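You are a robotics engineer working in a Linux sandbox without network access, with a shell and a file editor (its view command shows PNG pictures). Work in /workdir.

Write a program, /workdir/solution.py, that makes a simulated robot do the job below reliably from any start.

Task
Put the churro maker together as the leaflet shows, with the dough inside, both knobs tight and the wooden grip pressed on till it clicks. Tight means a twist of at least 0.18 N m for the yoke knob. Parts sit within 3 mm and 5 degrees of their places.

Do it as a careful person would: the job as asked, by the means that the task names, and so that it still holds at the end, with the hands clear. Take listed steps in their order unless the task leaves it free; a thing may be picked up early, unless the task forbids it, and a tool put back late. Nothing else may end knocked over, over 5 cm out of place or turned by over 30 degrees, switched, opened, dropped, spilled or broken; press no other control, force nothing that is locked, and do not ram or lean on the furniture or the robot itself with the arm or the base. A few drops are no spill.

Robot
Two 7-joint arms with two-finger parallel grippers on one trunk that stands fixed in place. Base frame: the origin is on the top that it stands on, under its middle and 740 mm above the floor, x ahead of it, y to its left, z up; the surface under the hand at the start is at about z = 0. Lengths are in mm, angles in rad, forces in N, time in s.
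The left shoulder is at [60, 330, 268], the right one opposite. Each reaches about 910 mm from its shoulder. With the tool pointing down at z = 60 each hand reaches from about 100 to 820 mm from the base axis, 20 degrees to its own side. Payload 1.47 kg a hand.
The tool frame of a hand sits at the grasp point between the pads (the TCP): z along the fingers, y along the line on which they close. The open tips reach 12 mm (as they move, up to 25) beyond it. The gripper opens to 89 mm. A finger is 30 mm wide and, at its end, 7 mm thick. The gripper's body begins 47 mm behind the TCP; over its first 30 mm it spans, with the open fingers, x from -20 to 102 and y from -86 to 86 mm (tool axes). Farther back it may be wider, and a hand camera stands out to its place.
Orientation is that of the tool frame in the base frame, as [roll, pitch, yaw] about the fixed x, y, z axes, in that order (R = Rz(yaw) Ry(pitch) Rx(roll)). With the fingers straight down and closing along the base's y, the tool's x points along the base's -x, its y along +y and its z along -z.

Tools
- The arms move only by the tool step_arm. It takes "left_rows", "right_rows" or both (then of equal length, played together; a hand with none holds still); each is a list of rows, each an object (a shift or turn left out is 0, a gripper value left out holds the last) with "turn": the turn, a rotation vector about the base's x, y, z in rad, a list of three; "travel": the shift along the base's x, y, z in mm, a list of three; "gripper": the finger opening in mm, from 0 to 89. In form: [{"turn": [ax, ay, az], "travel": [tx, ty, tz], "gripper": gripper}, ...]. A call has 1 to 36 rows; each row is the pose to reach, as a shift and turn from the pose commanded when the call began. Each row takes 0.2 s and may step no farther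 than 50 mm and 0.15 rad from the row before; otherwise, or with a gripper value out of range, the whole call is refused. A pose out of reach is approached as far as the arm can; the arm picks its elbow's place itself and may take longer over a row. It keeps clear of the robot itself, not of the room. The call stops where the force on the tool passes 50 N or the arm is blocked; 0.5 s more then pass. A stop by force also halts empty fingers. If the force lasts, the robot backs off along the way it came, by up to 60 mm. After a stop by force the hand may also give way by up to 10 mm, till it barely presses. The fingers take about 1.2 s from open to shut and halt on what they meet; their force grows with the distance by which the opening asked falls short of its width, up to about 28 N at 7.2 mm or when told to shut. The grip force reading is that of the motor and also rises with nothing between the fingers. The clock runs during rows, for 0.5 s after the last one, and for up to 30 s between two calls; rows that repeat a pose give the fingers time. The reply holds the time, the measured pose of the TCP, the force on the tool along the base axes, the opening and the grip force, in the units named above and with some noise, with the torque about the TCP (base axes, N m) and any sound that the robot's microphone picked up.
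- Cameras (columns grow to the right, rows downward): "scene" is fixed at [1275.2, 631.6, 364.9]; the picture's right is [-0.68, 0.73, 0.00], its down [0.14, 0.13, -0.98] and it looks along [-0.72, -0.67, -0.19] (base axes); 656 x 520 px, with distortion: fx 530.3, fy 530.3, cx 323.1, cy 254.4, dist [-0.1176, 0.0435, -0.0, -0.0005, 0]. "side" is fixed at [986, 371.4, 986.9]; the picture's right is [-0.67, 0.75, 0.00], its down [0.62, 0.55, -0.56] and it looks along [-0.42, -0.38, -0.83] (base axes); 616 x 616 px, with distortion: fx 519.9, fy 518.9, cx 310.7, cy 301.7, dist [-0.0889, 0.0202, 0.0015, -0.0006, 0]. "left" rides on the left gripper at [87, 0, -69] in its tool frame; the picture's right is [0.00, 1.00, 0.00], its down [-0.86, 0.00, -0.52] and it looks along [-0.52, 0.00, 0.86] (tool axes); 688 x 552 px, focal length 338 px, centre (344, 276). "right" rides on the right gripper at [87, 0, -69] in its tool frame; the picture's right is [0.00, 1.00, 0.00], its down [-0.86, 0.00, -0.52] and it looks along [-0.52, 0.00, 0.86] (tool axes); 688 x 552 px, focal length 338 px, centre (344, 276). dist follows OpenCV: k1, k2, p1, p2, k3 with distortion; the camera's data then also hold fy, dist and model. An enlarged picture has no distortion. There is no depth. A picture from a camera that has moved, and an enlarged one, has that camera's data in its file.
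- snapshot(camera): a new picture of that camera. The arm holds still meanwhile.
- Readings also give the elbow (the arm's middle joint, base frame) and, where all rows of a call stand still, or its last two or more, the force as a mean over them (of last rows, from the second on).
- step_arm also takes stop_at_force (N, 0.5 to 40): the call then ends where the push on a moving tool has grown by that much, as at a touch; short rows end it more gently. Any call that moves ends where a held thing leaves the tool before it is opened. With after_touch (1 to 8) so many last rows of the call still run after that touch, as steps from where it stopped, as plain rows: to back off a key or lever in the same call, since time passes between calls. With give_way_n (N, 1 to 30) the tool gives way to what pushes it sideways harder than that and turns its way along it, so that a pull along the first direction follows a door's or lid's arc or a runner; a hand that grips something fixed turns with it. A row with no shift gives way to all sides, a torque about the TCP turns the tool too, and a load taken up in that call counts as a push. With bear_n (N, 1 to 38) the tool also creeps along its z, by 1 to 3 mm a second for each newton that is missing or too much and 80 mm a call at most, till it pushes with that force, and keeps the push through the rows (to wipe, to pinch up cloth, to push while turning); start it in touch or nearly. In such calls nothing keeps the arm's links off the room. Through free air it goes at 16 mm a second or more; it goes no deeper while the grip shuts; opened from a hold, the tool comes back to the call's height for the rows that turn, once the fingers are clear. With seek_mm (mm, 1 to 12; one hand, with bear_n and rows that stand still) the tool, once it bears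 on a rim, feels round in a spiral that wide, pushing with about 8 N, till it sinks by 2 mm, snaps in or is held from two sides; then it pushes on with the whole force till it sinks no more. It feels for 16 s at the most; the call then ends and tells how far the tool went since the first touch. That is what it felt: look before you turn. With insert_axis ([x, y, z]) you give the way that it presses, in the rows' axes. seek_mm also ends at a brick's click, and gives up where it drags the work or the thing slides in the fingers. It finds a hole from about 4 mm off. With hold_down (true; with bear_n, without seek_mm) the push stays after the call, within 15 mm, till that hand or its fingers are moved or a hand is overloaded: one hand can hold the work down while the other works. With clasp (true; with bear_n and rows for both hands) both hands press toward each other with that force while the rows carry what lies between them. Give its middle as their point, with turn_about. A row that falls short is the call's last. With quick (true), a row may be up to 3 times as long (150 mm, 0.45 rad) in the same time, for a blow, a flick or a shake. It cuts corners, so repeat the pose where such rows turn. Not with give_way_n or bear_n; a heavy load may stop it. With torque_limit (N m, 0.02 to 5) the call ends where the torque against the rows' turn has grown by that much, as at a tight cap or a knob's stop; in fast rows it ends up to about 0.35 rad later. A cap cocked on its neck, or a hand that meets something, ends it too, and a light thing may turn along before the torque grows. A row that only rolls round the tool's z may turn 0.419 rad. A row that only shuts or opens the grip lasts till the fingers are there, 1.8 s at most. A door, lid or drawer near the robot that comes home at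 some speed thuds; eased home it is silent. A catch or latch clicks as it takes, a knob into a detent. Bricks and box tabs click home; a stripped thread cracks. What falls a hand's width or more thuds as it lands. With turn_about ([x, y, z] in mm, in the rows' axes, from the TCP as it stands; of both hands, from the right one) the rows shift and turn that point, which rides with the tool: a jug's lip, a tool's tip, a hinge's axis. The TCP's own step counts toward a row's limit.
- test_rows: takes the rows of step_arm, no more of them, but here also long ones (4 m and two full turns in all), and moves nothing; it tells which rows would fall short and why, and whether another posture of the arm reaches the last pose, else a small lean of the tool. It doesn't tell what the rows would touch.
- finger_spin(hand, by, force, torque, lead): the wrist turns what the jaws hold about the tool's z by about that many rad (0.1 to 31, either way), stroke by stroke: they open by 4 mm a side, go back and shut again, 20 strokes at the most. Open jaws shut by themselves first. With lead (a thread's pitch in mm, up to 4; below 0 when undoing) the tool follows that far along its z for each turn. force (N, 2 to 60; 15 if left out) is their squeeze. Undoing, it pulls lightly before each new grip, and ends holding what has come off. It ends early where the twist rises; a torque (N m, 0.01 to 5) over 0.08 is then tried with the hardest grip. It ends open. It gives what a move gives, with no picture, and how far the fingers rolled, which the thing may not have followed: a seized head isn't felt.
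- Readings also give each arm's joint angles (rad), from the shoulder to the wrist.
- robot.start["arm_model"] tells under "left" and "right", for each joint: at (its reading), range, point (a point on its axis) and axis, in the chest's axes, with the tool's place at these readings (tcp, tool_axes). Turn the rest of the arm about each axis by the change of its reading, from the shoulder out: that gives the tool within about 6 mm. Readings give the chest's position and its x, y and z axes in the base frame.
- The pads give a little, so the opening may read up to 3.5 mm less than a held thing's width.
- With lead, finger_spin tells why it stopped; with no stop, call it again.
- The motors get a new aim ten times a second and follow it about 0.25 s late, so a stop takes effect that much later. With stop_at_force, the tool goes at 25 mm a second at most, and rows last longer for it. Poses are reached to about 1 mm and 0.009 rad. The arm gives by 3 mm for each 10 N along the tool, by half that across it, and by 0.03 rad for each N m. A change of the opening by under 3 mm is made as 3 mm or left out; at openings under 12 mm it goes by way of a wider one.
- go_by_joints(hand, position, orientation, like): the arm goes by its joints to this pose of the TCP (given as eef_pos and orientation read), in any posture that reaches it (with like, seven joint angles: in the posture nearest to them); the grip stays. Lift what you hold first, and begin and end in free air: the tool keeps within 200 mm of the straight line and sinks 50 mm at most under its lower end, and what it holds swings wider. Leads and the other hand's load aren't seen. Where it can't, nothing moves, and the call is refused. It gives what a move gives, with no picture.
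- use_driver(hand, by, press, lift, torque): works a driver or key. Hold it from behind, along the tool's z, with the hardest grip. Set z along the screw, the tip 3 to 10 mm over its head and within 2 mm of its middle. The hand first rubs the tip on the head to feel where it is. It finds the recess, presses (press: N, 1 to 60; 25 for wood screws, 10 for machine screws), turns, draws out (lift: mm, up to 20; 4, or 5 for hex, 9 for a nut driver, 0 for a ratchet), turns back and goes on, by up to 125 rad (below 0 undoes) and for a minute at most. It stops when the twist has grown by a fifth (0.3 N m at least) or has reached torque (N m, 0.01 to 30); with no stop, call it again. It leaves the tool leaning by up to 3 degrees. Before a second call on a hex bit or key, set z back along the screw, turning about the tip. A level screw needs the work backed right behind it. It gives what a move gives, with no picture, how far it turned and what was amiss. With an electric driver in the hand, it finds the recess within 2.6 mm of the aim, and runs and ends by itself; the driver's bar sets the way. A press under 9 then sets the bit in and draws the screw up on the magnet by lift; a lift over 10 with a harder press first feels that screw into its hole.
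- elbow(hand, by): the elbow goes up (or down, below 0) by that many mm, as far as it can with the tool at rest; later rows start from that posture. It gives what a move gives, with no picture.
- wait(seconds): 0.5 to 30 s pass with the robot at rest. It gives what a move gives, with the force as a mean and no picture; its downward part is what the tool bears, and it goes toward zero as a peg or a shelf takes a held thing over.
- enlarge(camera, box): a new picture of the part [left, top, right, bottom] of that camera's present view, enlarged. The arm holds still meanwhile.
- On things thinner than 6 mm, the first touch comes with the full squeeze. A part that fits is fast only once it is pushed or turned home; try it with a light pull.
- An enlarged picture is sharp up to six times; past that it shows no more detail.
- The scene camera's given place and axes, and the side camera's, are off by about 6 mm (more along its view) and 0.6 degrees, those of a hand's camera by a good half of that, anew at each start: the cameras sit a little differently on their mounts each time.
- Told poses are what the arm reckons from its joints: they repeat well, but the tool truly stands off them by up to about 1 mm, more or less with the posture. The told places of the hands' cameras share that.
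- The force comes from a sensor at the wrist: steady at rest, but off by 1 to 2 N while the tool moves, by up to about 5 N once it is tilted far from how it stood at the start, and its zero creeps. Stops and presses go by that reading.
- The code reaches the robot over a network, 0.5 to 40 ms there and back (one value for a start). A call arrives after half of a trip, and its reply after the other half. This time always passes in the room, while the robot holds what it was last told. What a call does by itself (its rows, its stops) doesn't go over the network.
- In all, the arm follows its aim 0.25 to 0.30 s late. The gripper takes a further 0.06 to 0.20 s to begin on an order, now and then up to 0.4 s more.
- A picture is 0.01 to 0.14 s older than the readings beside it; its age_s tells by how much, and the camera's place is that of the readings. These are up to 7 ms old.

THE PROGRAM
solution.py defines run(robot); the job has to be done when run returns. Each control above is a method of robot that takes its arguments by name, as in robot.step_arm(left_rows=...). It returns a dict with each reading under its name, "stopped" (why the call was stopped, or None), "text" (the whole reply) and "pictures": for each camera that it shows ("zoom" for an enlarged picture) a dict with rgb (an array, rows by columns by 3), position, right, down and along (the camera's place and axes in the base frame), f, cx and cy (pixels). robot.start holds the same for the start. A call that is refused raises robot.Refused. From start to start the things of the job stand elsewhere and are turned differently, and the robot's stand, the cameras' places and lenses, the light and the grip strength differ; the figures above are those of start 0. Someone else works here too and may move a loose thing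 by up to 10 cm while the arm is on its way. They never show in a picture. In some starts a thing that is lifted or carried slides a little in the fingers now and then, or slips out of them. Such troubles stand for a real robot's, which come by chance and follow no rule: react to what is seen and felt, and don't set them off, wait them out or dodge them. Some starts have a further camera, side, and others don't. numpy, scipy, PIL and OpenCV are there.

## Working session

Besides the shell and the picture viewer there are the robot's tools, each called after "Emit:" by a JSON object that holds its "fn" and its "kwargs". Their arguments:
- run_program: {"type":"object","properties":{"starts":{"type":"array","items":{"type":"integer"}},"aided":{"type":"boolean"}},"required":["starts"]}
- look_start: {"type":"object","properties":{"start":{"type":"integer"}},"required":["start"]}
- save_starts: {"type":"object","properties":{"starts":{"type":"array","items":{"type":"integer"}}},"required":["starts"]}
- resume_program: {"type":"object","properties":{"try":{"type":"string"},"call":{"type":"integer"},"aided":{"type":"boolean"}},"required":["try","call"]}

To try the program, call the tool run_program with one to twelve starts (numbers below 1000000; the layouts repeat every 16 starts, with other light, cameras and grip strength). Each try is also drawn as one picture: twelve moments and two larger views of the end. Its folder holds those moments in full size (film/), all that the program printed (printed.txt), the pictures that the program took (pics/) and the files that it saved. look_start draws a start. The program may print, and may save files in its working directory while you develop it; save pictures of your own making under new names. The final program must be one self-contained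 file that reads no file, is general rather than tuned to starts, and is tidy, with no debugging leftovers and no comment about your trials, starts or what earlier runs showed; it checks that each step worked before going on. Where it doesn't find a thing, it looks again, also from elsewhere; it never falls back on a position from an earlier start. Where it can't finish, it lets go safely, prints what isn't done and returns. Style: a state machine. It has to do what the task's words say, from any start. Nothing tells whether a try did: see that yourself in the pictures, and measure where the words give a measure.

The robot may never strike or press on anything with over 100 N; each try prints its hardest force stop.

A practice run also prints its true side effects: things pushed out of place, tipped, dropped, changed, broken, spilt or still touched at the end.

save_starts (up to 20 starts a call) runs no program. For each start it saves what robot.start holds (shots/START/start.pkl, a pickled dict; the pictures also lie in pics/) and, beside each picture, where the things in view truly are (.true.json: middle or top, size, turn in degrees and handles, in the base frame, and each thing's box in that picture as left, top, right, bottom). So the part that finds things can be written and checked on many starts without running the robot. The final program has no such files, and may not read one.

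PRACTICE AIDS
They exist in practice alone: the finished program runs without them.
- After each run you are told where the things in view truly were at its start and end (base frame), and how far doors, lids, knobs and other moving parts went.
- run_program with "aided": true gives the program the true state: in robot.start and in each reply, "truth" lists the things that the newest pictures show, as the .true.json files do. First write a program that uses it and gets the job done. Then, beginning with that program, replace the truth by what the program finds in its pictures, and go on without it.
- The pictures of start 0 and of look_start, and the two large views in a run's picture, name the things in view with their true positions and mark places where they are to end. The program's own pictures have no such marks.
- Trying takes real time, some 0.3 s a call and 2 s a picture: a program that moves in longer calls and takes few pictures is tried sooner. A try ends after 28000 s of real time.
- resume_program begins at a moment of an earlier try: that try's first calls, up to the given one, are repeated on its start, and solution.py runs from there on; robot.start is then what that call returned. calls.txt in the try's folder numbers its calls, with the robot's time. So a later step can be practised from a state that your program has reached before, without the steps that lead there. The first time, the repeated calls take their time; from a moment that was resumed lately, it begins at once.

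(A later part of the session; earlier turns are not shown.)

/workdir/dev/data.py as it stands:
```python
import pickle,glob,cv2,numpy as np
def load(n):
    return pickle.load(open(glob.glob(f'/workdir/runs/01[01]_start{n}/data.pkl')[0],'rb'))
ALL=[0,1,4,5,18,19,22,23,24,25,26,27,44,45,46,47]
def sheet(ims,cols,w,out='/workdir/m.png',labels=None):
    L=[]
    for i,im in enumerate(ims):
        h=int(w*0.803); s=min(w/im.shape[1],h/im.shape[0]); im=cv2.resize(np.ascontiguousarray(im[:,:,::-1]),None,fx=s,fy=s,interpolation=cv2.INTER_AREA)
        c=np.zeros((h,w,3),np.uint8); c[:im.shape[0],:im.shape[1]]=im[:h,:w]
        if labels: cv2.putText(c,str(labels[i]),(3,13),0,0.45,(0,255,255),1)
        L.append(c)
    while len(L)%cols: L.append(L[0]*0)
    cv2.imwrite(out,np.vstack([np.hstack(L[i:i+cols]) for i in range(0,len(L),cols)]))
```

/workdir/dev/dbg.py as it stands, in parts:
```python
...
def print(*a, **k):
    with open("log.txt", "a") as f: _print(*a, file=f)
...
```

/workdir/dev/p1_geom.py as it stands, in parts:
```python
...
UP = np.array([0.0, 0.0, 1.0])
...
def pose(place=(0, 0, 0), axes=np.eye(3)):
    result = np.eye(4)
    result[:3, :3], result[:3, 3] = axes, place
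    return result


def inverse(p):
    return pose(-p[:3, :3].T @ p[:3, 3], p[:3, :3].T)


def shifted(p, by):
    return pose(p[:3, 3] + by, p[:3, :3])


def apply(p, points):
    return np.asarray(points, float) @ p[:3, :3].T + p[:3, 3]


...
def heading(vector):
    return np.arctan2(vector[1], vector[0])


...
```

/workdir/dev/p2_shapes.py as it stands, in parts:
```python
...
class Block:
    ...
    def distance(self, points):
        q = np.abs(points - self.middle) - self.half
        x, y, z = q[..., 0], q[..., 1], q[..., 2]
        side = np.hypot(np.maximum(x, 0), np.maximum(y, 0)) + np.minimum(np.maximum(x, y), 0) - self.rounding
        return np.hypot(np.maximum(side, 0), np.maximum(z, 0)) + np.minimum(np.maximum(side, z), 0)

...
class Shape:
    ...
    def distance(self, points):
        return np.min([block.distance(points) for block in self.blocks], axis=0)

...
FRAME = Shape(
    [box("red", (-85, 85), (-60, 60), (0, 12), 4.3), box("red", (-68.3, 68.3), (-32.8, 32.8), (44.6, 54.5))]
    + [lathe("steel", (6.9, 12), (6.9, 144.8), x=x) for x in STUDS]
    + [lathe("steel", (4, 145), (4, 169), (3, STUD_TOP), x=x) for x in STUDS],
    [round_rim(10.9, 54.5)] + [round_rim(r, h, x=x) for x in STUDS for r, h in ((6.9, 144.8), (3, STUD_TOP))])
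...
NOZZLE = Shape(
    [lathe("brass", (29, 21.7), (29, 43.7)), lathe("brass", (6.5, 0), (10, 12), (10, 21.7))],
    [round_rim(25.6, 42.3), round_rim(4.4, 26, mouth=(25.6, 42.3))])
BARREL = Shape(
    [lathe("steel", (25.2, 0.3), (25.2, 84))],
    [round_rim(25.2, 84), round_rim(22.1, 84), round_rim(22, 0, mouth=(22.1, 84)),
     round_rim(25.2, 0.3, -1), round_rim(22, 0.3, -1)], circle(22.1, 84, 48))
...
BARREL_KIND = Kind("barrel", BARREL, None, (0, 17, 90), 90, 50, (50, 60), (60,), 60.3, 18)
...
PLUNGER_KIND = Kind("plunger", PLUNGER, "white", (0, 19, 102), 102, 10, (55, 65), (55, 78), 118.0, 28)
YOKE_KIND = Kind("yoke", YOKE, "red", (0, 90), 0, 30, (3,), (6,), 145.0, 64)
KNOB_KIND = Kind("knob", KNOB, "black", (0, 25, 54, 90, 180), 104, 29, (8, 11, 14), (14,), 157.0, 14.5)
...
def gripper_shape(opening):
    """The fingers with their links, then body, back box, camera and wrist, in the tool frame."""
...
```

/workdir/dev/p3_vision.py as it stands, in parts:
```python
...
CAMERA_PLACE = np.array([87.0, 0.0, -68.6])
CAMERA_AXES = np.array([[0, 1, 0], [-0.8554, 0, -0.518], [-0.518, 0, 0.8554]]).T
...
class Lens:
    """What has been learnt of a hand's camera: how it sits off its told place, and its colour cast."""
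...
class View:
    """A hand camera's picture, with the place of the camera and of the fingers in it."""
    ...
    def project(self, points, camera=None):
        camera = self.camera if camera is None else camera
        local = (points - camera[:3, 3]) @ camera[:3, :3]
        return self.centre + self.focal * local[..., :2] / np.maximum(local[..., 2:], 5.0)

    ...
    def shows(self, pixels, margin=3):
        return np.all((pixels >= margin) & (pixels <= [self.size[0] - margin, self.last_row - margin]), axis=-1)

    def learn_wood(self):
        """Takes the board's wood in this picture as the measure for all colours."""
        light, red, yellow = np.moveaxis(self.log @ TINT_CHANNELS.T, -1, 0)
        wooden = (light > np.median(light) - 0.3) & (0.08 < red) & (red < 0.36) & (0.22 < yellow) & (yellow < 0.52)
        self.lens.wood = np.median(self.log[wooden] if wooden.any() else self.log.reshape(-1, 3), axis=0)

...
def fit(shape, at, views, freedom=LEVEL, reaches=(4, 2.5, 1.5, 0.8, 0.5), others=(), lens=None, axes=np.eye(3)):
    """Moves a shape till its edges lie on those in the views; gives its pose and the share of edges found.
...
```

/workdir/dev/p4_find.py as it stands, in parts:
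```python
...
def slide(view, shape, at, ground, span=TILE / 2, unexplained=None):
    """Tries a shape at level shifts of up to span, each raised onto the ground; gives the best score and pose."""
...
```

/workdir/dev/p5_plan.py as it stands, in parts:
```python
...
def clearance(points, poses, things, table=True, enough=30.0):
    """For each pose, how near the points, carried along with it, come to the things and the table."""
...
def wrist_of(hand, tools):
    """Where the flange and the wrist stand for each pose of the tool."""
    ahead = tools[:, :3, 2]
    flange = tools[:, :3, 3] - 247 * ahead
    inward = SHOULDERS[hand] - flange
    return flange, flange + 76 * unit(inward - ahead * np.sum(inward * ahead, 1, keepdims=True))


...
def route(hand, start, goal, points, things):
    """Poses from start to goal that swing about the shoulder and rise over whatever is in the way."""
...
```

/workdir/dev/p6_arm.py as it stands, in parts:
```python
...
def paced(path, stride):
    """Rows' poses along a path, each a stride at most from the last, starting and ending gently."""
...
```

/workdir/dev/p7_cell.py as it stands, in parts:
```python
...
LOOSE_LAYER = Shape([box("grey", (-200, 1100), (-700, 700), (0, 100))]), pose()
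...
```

```bash
cd /workdir/dev; cat > t_moved.py <<'E'
from lib import *
import json,sys
np.set_printoptions(precision=1,suppress=True,linewidth=200)
run='/workdir/runs/'+sys.argv[1]
calls=[l.split() for l in open(run+'/calls.txt')]; pc=[c for c in calls if c[3] in('snapshot','enlarge')]
F=[f for f in sorted(glob.glob(run+'/pics/*.png')) if not os.path.basename(f).startswith('000')]
L=Lens(); out=[]
for f,c in zip(F,pc):
    if 'zoom' in f: continue
    j=json.load(open(f[:-4]+'.json')); A=np.column_stack([j['right'],j['down'],j['along']])
    tool=pose(j['position'],Rotation.from_matrix(A).as_matrix())@inverse(pose(CAMERA_PLACE,CAMERA_AXES))
    v=View(dict(j,rgb=cv2.imread(f)[:,:,::-1]),L,tool,89)
    if L.wood is None: v.learn_wood()
    at=pose([510,-55,12]); others=[(BARREL,pose([510,-55,72])),(NOZZLE,pose([510,-55,45.5]))]
    if v.shows(v.project(apply(at,FRAME.blocks[0].corners))).mean()<0.7: continue
    at=slide(v,FRAME,at,flat,12.0)[1]
    at,sh=fit(FRAME,at,[v],np.array([30,30,8,1e-5,1e-5,.5]),(4,3,2,1.5,1,1),others)
    if sh>0.45: out.append('%s%s:%.1f'%(c[0],f[-5-4:-8].strip('_') or 'l',np.degrees(heading(at[:,0]))))
print(' '.join(out))
E
python t_moved.py 047_start213; grep -n "finger_spin\|go_by" ../runs/047_start213/calls.txt | cut -d: -f2 | tr '\n' ';'
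```

```text
8r:-0.1 10r:-0.2 32r:-0.2 55r:-0.1 59r:0.2 102r:-0.0 106r:-0.1 128l:0.2 153l:0.0 156l:0.2 159l:0.1 163l:0.0 184l:0.4 205l:-0.0 211l:0.2 215l:0.1 259l:-0.0 340l:-0.2 366l:-0.0 393l:-0.0 413l:-0.1 427r:-0.1 446r:-0.2 489r:-0.3 492r:-0.5 516r:-0.2 539r:1.6
28 111.1 s go_by_joints;305 677.5 s finger_spin;306 741.2 s finger_spin;307 776.3 s finger_spin;381 947.0 s finger_spin;382 1010.2 s finger_spin;383 1045.9 s finger_spin;585 1444.1 s go_by_joints;
```

```bash
cd /workdir/dev; sed -n 512,540p ../runs/047_start213/calls.txt | awk '{printf "%s:%s:%s ", $1,$2,$4}'; cat > x2.py <<'E'
from lib import *
run='/workdir/runs/047_start213'
calls=[l.split() for l in open(run+'/calls.txt')]; pc=[c for c in calls if c[3] in('snapshot','enlarge')]
F=[f for f in sorted(glob.glob(run+'/pics/*.png')) if not os.path.basename(f).startswith('000')]
S=[(f,c) for f,c in zip(F,pc) if 515<int(c[0])<541]
sheet([cv2.imread(f)[:,:,::-1] for f,c in S],4,380,labels=[c[0] for f,c in S])
E
python x2.py
```

```text
512:1320.6:step_arm 513:1322.6:step_arm 514:1323.3:test_rows 515:1327.9:step_arm 516:1327.9:snapshot 517:1327.9:enlarge 518:1328.1:test_rows 519:1332.0:step_arm 520:1332.0:snapshot 521:1332.1:enlarge 522:1338.9:test_rows 523:1341.2:step_arm 524:1341.3:enlarge 525:1342.3:step_arm 526:1345.2:step_arm 527:1346.8:step_arm 528:1348.1:step_arm 529:1348.1:enlarge 530:1349.2:test_rows 531:1354.2:step_arm 532:1354.2:enlarge 533:1355.5:step_arm 534:1357.6:step_arm 535:1359.3:step_arm 536:1361.5:step_arm 537:1363.0:test_rows 538:1366.3:step_arm 539:1366.4:snapshot 540:1366.4:enlarge 
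```

View /workdir/m.png

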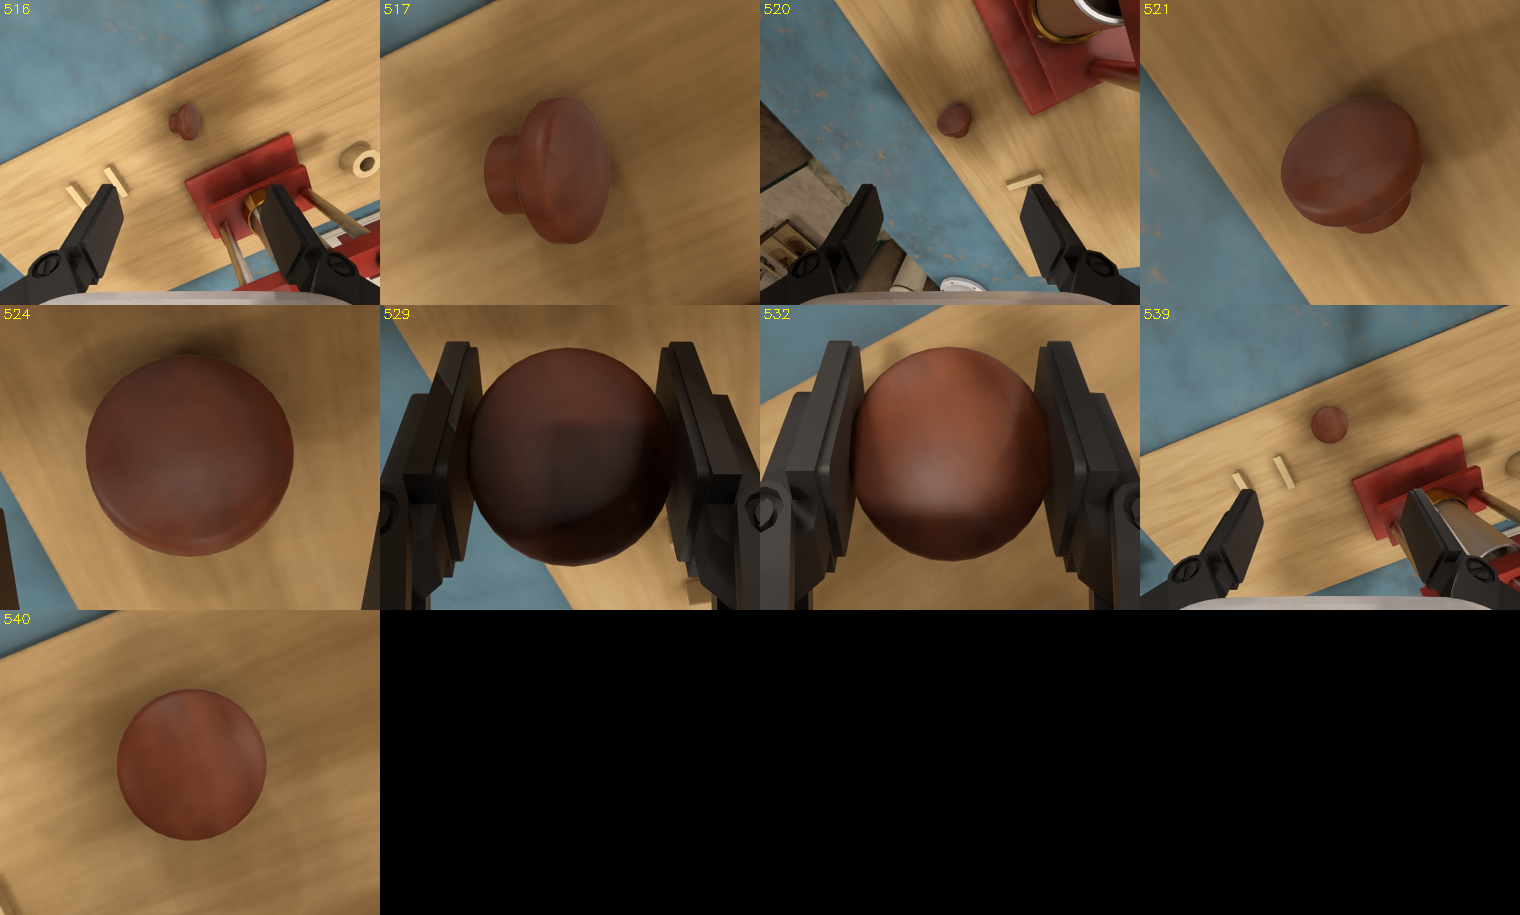

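```bash
cd /workdir/dev; cat > x2.py <<'E'
from lib import *
import json
np.set_printoptions(precision=2,suppress=True,linewidth=200)
run='/workdir/runs/047_start213'
calls=[l.split() for l in open(run+'/calls.txt')]; pc=[c for c in calls if c[3] in('snapshot','enlarge')]
F=[f for f in sorted(glob.glob(run+'/pics/*.png')) if not os.path.basename(f).startswith('000')]
fr=pose([510,-55,12]); things=[(FRAME,fr)]+[(k.shape,fr@pose([x,0,k.seat])) for k,x in ((BARREL_KIND,0),(PLUNGER_KIND,0),(YOKE_KIND,0),(KNOB_KIND,56.5),(KNOB_KIND,-56.5))]
for f,c in zip(F,pc):
    if 515<int(c[0])<541:
        j=json.load(open(f[:-4]+'.json')); A=np.column_stack([j['right'],j['down'],j['along']])
        tool=pose(j['position'],Rotation.from_matrix(A).as_matrix())@inverse(pose(CAMERA_PLACE,CAMERA_AXES))
        def rep(t):
            fl,w=wrist_of('right',t[None]); return 'gap %.0f wrist %s'%(clearance(gripper_shape(56).skin,t[None],things,False,200.)[0],w[0].round())
        print(c[0],tool[:3,3].round(),'z',tool[:3,2],'x',tool[:3,0],rep(tool))
        if c[0] in('532','524'):
            low=shifted(tool,-30*UP) if c[0]=='532' else tool@pose(45*UP); print('    low',rep(low),'| back',rep(low@pose(-50*UP)))
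E
python x2.py; ls ../runs/047_start213/film
```

```text
516 [447.  59. 180.] z [ 0.17  0.18 -0.97] x [0.4  0.89 0.23] gap 58 wrist [353. -36. 401.]
517 [447.  60. 180.] z [ 0.17  0.18 -0.97] x [0.4  0.89 0.23] gap 58 wrist [353. -36. 401.]
520 [447.  60. 180.] z [ 0.17  0.18 -0.97] x [ 0.82 -0.57  0.04] gap 35 wrist [353. -37. 401.]
521 [447.  60. 180.] z [ 0.17  0.18 -0.97] x [ 0.82 -0.57  0.04] gap 35 wrist [353. -37. 401.]
524 [474.  83.  93.] z [-0.05  0.02 -1.  ] x [ 0.96 -0.28 -0.05] gap 48 wrist [432.  26. 341.]
    low gap 35 wrist [430.  26. 296.] | back gap 48 wrist [432.  26. 346.]
529 [472.  84.  69.] z [-0.06  0.02 -1.  ] x [ 0.96 -0.28 -0.06] gap 47 wrist [432.  27. 318.]
532 [419.  87.  68.] z [ 0.42  0.71 -0.57] x [0.29 0.49 0.82] gap 26 wrist [261. -97. 157.]
    low gap 18 wrist [258. -92. 130.] | back gap 15 wrist [ 237. -128.  159.]
539 [397.  60. 174.] z [ 0.17  0.19 -0.97] x [0.33 0.91 0.23] gap 58 wrist [309. -41. 395.]
540 [397.  60. 174.] z [ 0.17  0.19 -0.97] x [0.33 0.91 0.23] gap 58 wrist [309. -41. 395.]
00_0s.png
01_79s.png
02_111s.png
03_172s.png
04_217s.png
05_311s.png
06_391s.png
07_551s.png
08_741s.png
09_1067s.png
10_1276s.png
11_1444s.png
```

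```bash
cd /workdir/dev; cat >> x2.py <<'E'
        if c[0]=='529': t529=tool
        if c[0]=='539': t539=tool
        if c[0]=='532': t532=tool
def near(t,op):
    P=gripper_shape(op).skin; W=apply(t,P); D=np.array([s.distance(apply(inverse(a),W)) for s,a in things]); i,j=np.unravel_index(D.argmin(),D.shape)
    return '%.0f thing %d tool pt %s world %s'%(D[i,j],i,P[j].round(),W[j].round())
print('---')
low=shifted(t532,-30*UP)
for b in (0,20,40,60,80): print(b,near(low@pose(-b*UP),56))
back=low@pose(-55*UP)
for name,a,b,op,op2 in (('531',t529,t532,46,46),('538',back,t539,56,89)):
    R=route('right',a,b,gripper_shape(op).skin,things+[LOOSE_LAYER])
    print(name,len(paced(R,30. if op==46 else 45.)))
    for t in paced(R,45.)[::2]: print('  ',t[:3,3].round(),near(t,op2),wrist_of('right',t[None])[1][0].round())
E
python x2.py | sed -n '/---/,$p'; cd ..; for d in runs/047_*; do tac $d/calls.txt | awk '$4=="wait"{w++; next} w==1{t[n++]=$2} w==2{exit} END{printf "%.1f ", t[2]-t[3]}'; done
```

```text
---
0 18 thing 0 tool pt [-29.  54. -47.] world [438.  12.  41.]
20 14 thing 0 tool pt [ -8.  75. -61.] world [448. -13.  77.]
40 14 thing 0 tool pt [ -8.  75. -43.] world [447. -14.  78.]
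60 18 thing 0 tool pt [ -8.  66. -30.] world [437. -14.  82.]
80 19 thing 0 tool pt [  0.  75. -47.] world [431. -42. 110.]
531 21
   [472.  84.  85.] 50 thing 1 tool pt [ 39.  54. -80.] world [498.  19. 162.] [432.  26. 334.]
   [472.  84. 159.] 55 thing 5 tool pt [  8.  70. -37.] world [462.  13. 195.] [432.  26. 408.]
   [463.  84. 159.] 49 thing 5 tool pt [  0.  70. -51.] world [457.   8. 198.] [401.  -6. 393.]
   [454.  85. 164.] 43 thing 5 tool pt [ -8.  70. -60.] world [451.   1. 201.] [371. -35. 377.]
   [446.  86. 174.] 41 thing 5 tool pt [ -8.  70. -65.] world [453.  -3. 207.] [343. -60. 361.]
   [437.  86. 173.] 40 thing 5 tool pt [ -8.  70. -65.] world [455.  -3. 202.] [317. -81. 329.]
   [428.  87. 169.] 36 thing 5 tool pt [-39.  54. -89.] world [417. -21. 195.] [293. -97. 291.]
   [420.  87. 158.] 29 thing 3 tool pt [-39.  54. -89.] world [418. -23. 177.] [ 270. -106.  243.]
   [419.  87.  88.] 28 thing 3 tool pt [  10.   54. -127.] world [416. -26. 168.] [ 263. -100.  175.]
   [419.  87.  68.] 26 thing 0 tool pt [-39.  54. -80.] world [421. -16.  81.] [261. -97. 157.]
538 11
   [397.  48.  84.] 3 thing 0 tool pt [  4.  92. -76.] world [445. -51. 131.] [ 237. -134.  175.]
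   [397.  48. 158.] -3 thing 5 tool pt [ -8.  92. -62.] world [447. -46. 187.] [ 244. -143.  243.]
   [397.  51. 179.] 25 thing 5 tool pt [ -8.  92. -48.] world [457. -27. 211.] [ 261. -130.  303.]
   [397.  56. 166.] 37 thing 5 tool pt [-15.  74. -45.] world [446.  -7. 204.] [282. -94. 343.]
   [397.  59. 166.] 51 thing 5 tool pt [-29.  54. -47.] world [428.   2. 207.] [303. -54. 378.]
   [397.  60. 174.] 58 thing 5 tool pt [-29.  54. -47.] world [430.   6. 218.] [309. -41. 395.]
0.8 0.8 0.8 0.8 0.7 0.7 0.8 0.8 0.7 0.7 
```

```bash
cd /workdir; ls; cmp solution.py final_v1.py && echo same; ls dev; wc -l dev/p*.py; cat dev/build.sh; ls runs | tail -5
```

```text
__pycache__
dev
final_v1.py
m.png
m2.png
ov.py
ov2.py
ov_left.png
ov_right.png
ov_scene.png
ov_side.png
pics
runs
shots
solution.py
start0
same
bak
base0.py
build.sh
collect.py
data.py
dbg.py
dims.py
ed.py
exp.py
fits.py
inj.py
lib.py
log.sh
mont.py
p1_geom.py
p2_shapes.py
p3_vision.py
p4_find.py
p5_plan.py
p6_arm.py
p7_cell.py
p8_job.py
parts.py
rect.py
res.py
resume.py
short.py
t.py
t_bias.py
t_cal.py
t_cal2.py
t_cal_views.py
t_chain.py
t_col.py
t_dim.py
t_dim2.py
t_find.py
t_frame.py
t_knob.py
t_knob2.py
t_meas.py
t_moved.py
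t_neg.py
t_parts.py
t_plan.py
t_ver.py
x.py
x2.py
    93 dev/p1_geom.py
   185 dev/p2_shapes.py
   270 dev/p3_vision.py
   264 dev/p4_find.py
   442 dev/p5_plan.py
   141 dev/p6_arm.py
   258 dev/p7_cell.py
   411 dev/p8_job.py
    11 dev/parts.py
  2075 total
#!/bin/bash
cd /workdir/dev; cat p[1-9]_*.py > ../solution.py; [ "$1" = clean ] || cat dbg.py "$@" >> ../solution.py; python -m py_compile ../solution.py && wc -l ../solution.py
047_start215
047_start216
047_start217
048_start213
049_start213
```

```bash
cd /workdir/dev; cat p1_geom.py p2_shapes.py
```

```text
"""Puts the churro maker together: nozzle, barrel, dough, plunger, yoke, two knobs, grip.

The hands' cameras find each part by fitting its shape to the edges in their pictures. A state machine (Job) takes
the parts in the leaflet's order, checks each step, and after a setback gets clear and looks for the part anew.

Lengths are in mm, angles in rad, forces in N. Poses are 4x4 matrices in the robot's base frame.
A part's own frame has its origin in the middle of its foot and z along its axis.
"""
import heapq
from contextlib import contextmanager
from dataclasses import dataclass, field, replace
from enum import Enum, auto
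from functools import cached_property, lru_cache
from itertools import islice, product

import cv2
import numpy as np
from scipy.spatial.transform import Rotation

UP = np.array([0.0, 0.0, 1.0])


# ---------------------------------------------------------------- geometry

def unit(v):
    return v / np.maximum(np.linalg.norm(v, axis=-1, keepdims=True), 1e-9)


def wrap(angle):
    return (angle + np.pi) % (2 * np.pi) - np.pi


def turn(vector):
    return cv2.Rodrigues(np.asarray(vector, float))[0]


def turn_between(a, b):
    """The rotation vector that takes the axes b to the axes a."""
    return Rotation.from_matrix(a[:3, :3] @ b[:3, :3].T).as_rotvec()


def pose(place=(0, 0, 0), axes=np.eye(3)):
    result = np.eye(4)
    result[:3, :3], result[:3, 3] = axes, place
    return result


def inverse(p):
    return pose(-p[:3, :3].T @ p[:3, 3], p[:3, :3].T)


def shifted(p, by):
    return pose(p[:3, 3] + by, p[:3, :3])


def apply(p, points):
    return np.asarray(points, float) @ p[:3, :3].T + p[:3, 3]


def lean_to(direction):
    """The level rotation vector that takes UP to the direction."""
    axis = np.cross(UP, direction)
    size = np.linalg.norm(axis)
    return (axis / size if size > 1e-9 else np.array([1.0, 0, 0])) * np.arctan2(size, direction[2])


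def tilt_of(p):
    return np.arccos(np.clip(p[2, 2], -1, 1))


def heading(vector):
    return np.arctan2(vector[1], vector[0])


def tool_axes(yaw, lean=(0, 0, 0)):
    """Fingers down with the camera's side toward yaw, then leant by a level rotation vector."""
    return turn(lean) @ turn(UP * yaw) @ np.diag([1.0, -1.0, -1.0])


def yaw_and_lean(tool):
    lean = lean_to(-tool[:3, 2])
    return heading(turn(-lean) @ tool[:3, 0]), lean


def circle(radius, height, count, x=0.0):
    angle = np.arange(count) * 2 * np.pi / count
    return np.column_stack([x + radius * np.cos(angle), radius * np.sin(angle), np.full(count, float(height))])


def between(a, b, step):
    """Points strictly between a and b, about a step apart."""
    count = max(1, int(np.linalg.norm(b - a) / step))
    return a + (b - a) * ((np.arange(count) + 0.5) / count)[:, None]


# ---------------------------------------------------------------- shapes

@dataclass(eq=False)
class Block:
    """A convex solid: its corners for drawing, and the round-cornered box about it for distances."""
    colour: str
    corners: np.ndarray
    middle: np.ndarray
    half: np.ndarray
    rounding: float

    def distance(self, points):
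        q = np.abs(points - self.middle) - self.half
        x, y, z = q[..., 0], q[..., 1], q[..., 2]
        side = np.hypot(np.maximum(x, 0), np.maximum(y, 0)) + np.minimum(np.maximum(x, y), 0) - self.rounding
        return np.hypot(np.maximum(side, 0), np.maximum(z, 0)) + np.minimum(np.maximum(side, z), 0)

    @cached_property
    def skin(self):
        """Points all over the surface."""
        size = self.half + (self.rounding, self.rounding, 0)
        step = 5.0 if size.max() < 46 else 10.0
        grid = np.array(list(product(*[np.linspace(-s, s, int(2 * s / step) + 2) for s in size])))
        grid = grid[(np.abs(grid) > size - 1e-6).any(1)]
        if self.rounding:
            grid[:, :2] *= self.rounding / np.maximum(np.hypot(*grid[:, :2].T), self.rounding)[:, None]
        return grid + self.middle


@dataclass(eq=False)
class Rim:
    """A closed edge on a face that looks up (1) or down (-1); one in a bore shows only through its mouth."""
    loop: np.ndarray
    facing: int = 1
    mouth: np.ndarray = None


@dataclass(eq=False)
class Shape:
    blocks: list
    rims: list = ()
    mouth: np.ndarray = None    # of a hollow shape: the edge through which its inside shows

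    def __post_init__(self):
        self.corners = np.vstack([block.corners for block in self.blocks])
        low, high = self.corners.min(0), self.corners.max(0)
        self.middle, self.height = (low + high) / 2, high[2]
        self.radius = np.linalg.norm(self.corners - self.middle, axis=1).max()
        self.is_round = self.blocks[0].rounding > 0

    def distance(self, points):
        return np.min([block.distance(points) for block in self.blocks], axis=0)

    @cached_property
    def skin(self):
        points = np.vstack([block.skin for block in self.blocks])
        return points[self.distance(points) > -0.5]


def lathe(colour, *profile, x=0.0):
    """A turned solid from (radius, height) pairs."""
    radii, heights = np.array(profile, float).T
    corners = np.vstack([circle(r, h, 48 if r > 8 else 20, x) for r, h in profile])
    middle = np.array([x, 0, (heights.min() + heights.max()) / 2])
    return Block(colour, corners, middle, np.array([0, 0, np.ptp(heights) / 2]), radii.max())


def box(colour, xs, ys, zs, fillet=0.0):
    corners = np.array(list(product(xs, ys, zs)), float)
    middle, half = corners.mean(0), np.ptp(corners, axis=0) / 2
    if fillet:
        ball = unit(np.array(list(product((0, 1, 2), repeat=3))[1:], float)) - 1
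        corners = (corners[:, None] + np.sign(corners - middle)[:, None] * fillet * ball).reshape(-1, 3)
    return Block(colour, corners, middle, half, 0.0)


def squeezed(shape, share):
    """A shape for drawing, narrowed along its y."""
    return Shape([replace(block, corners=block.corners * [1, share, 1]) for block in shape.blocks],
                 [replace(rim, loop=rim.loop * [1, share, 1]) for rim in shape.rims])


def round_rim(radius, height, facing=1, x=0.0, mouth=None):
    return Rim(circle(radius, height, 48, x), facing, None if mouth is None else circle(*mouth, 48, x))


def square_rim(x, y, height, facing=1):
    return Rim(np.array([[x, y, height], [-x, y, height], [-x, -y, height], [x, -y, height]], float), facing)


STUDS = (56.5, -56.5)
STUD_TOP = 171.0
THREAD_PITCH = 1.25
THREAD_LENGTH = 7.7     # how far a knob has to be screwed down once it has slid onto its stud
RELEASE = 10    # how far the fingers open to let go

FRAME = Shape(
    [box("red", (-85, 85), (-60, 60), (0, 12), 4.3), box("red", (-68.3, 68.3), (-32.8, 32.8), (44.6, 54.5))]
    + [lathe("steel", (6.9, 12), (6.9, 144.8), x=x) for x in STUDS]
    + [lathe("steel", (4, 145), (4, 169), (3, STUD_TOP), x=x) for x in STUDS],
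    [round_rim(10.9, 54.5)] + [round_rim(r, h, x=x) for x in STUDS for r, h in ((6.9, 144.8), (3, STUD_TOP))])
BOARD = Shape([box("wood", (-400, 400), (-165, 165), (0, 12))], [square_rim(400, 165, 12)])
RING = Shape([lathe("wood", (23, 0), (23, 26))], [round_rim(23, 26), round_rim(11.5, 26)])
NOZZLE = Shape(
    [lathe("brass", (29, 21.7), (29, 43.7)), lathe("brass", (6.5, 0), (10, 12), (10, 21.7))],
    [round_rim(25.6, 42.3), round_rim(4.4, 26, mouth=(25.6, 42.3))])
BARREL = Shape(
    [lathe("steel", (25.2, 0.3), (25.2, 84))],
    [round_rim(25.2, 84), round_rim(22.1, 84), round_rim(22, 0, mouth=(22.1, 84)),
     round_rim(25.2, 0.3, -1), round_rim(22, 0.3, -1)], circle(22.1, 84, 48))
DOUGH = Shape([lathe("cream", (17.1, 0), (19.5, 3.4), (19.5, 54.6), (17.1, 58))],
              [round_rim(17.1, 58), round_rim(17.1, 0, -1)])
PLUNGER = Shape(
    [lathe("white", (20, 0), (21.7, 2), (21.7, 12)), lathe("steel", (4.85, 12), (4.85, 87.5), (3.7, 90))],
    [round_rim(3.7, 90)])
YOKE = Shape(
    [box("red", (-70.2, 70.2), (-14.7, 14.7), (0, 12))],
    [round_rim(r, 12, x=x) for r, x in ((4.75, STUDS[0]), (6.1, 0), (4.75, STUDS[1]))])
KNOB = Shape([lathe("black", (13, 7), (14.2, 8.7), (14.2, 19.3), (12.7, 21)),
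              lathe("brass", (8.5, 0), (9, 0.5), (9, 7))], [round_rim(13, 21)])
GRIP = Shape([lathe("brown", (13, 14), (21, 17.3), (22.9, 19.6), (22.9, 25.7), (20.9, 29.4), (11, 33)),
              lathe("brown", (13, 0), (13, 14))])

LEAFLET = Shape([box("white", (-210, 210), (0, 3), (0, 292))])
LEAFLET_LEAN = 0.44
SUPPORTS = Shape([box("wood", (x - 5, x + 5), (-25, 25), (-12, 2)) for x in (-30, 30)])
ABOVE_FRAME = Shape([box("grey", (-85, 85), (-60, 60), (0, 240))])      # as far as a part on it may stand out
SHOULDERS = {"left": np.array([60.0, 330.0, 268.0]), "right": np.array([60.0, -330.0, 268.0])}
TRUNK_FOOT = Shape([lathe("grey", (53, 0), (53, 30)), box("black", (-40, 40), (-36, 36), (30, 92)),
                    box("black", (-100, 75), (-27, 27), (92, 108))])
TRUNK_POST = Shape([box("black", (-26, 26), (-19, 19), (0, 500))])
ARM_BASE = Shape([lathe("white", (68, 0), (68, 330))])
ROBOT = [(TRUNK_FOOT, pose()), (TRUNK_POST, pose([-12, 0, 104], turn([0, -0.24, 0]))),
         *((ARM_BASE, pose(shoulder * [1, 1, 0])) for shoulder in SHOULDERS.values())]


@dataclass(eq=False)
class Kind:
    """A kind of part: how it looks, lies and is held, and where it goes."""
    name: str
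    shape: Shape
    colour: str
    tilts: tuple    # the tilts, in degrees, at which it comes to rest
    lying: float    # the tilt, in degrees, at which it can be let go to lie on its side
    width: float    # between the fingers
    tips: tuple     # heights for the finger tips when it is taken along its axis
    waists: tuple   # heights at which it is taken aslant
    seat: float     # the height of its foot in the frame
    lead: float     # how far above its seat it could first catch on something

    @property
    def is_round(self):
        return self.shape.is_round


NOZZLE_KIND = Kind("nozzle", NOZZLE, "brass", (0, 20, 46, 90, 180), 90, 58, (26, 32), (33,), 33.5, 21)
BARREL_KIND = Kind("barrel", BARREL, None, (0, 17, 90), 90, 50, (50, 60), (60,), 60.3, 18)
DOUGH_KIND = Kind("dough", DOUGH, None, (0, 20, 90), 90, 39, (38, 43), (40,), 60.0, 86)
PLUNGER_KIND = Kind("plunger", PLUNGER, "white", (0, 19, 102), 102, 10, (55, 65), (55, 78), 118.0, 28)
YOKE_KIND = Kind("yoke", YOKE, "red", (0, 90), 0, 30, (3,), (6,), 145.0, 64)
KNOB_KIND = Kind("knob", KNOB, "black", (0, 25, 54, 90, 180), 104, 29, (8, 11, 14), (14,), 157.0, 14.5)
GRIP_KIND = Kind("grip", GRIP, "brown", (0, 20, 62, 140, 180), 84, 46, (11, 15), (23,), 195.0, 14)


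def finger_reach(opening):
    """How far the finger tips stand beyond the TCP."""
    return float(np.interp(opening, (0, 30, 45, 58, 75, 89), (25, 24.7, 23.6, 21.8, 17.6, 12)))


@lru_cache(maxsize=None)
def gripper_shape(opening):
    """The fingers with their links, then body, back box, camera and wrist, in the tool frame."""
    tip, inner = finger_reach(opening), opening / 2
    blocks = []
    for side in (-1, 1):
        spans = ((15, 0, 7, 12, 0), (15, 0, 15, 40, 11), (15, 0, 19, 52, 38), (15, 0, 30, 66, 48),
                 (8, 15, 38, 70, 52), (8, 28, 47, 88, 60))
        blocks += [box("black", (-x, x), (side * (inner + y0), side * (inner + y1)), (tip - z0, tip - z1))
                   for x, y0, y1, z0, z1 in spans]
    blocks += [box("white", (-29, 29), (-54, 54), (-80, -47)), box("white", (-39, 39), (-54, 54), (-155, -80)),
               box("black", (-61, -35), (-18, 18), (-124, -83)), box("black", (68, 103), (-15, 15), (-102, -62)),
               box("black", (39, 72), (-7, 7), (-138, -92)), lathe("white", (56, -290), (56, -155))]
    return Shape(blocks)
```

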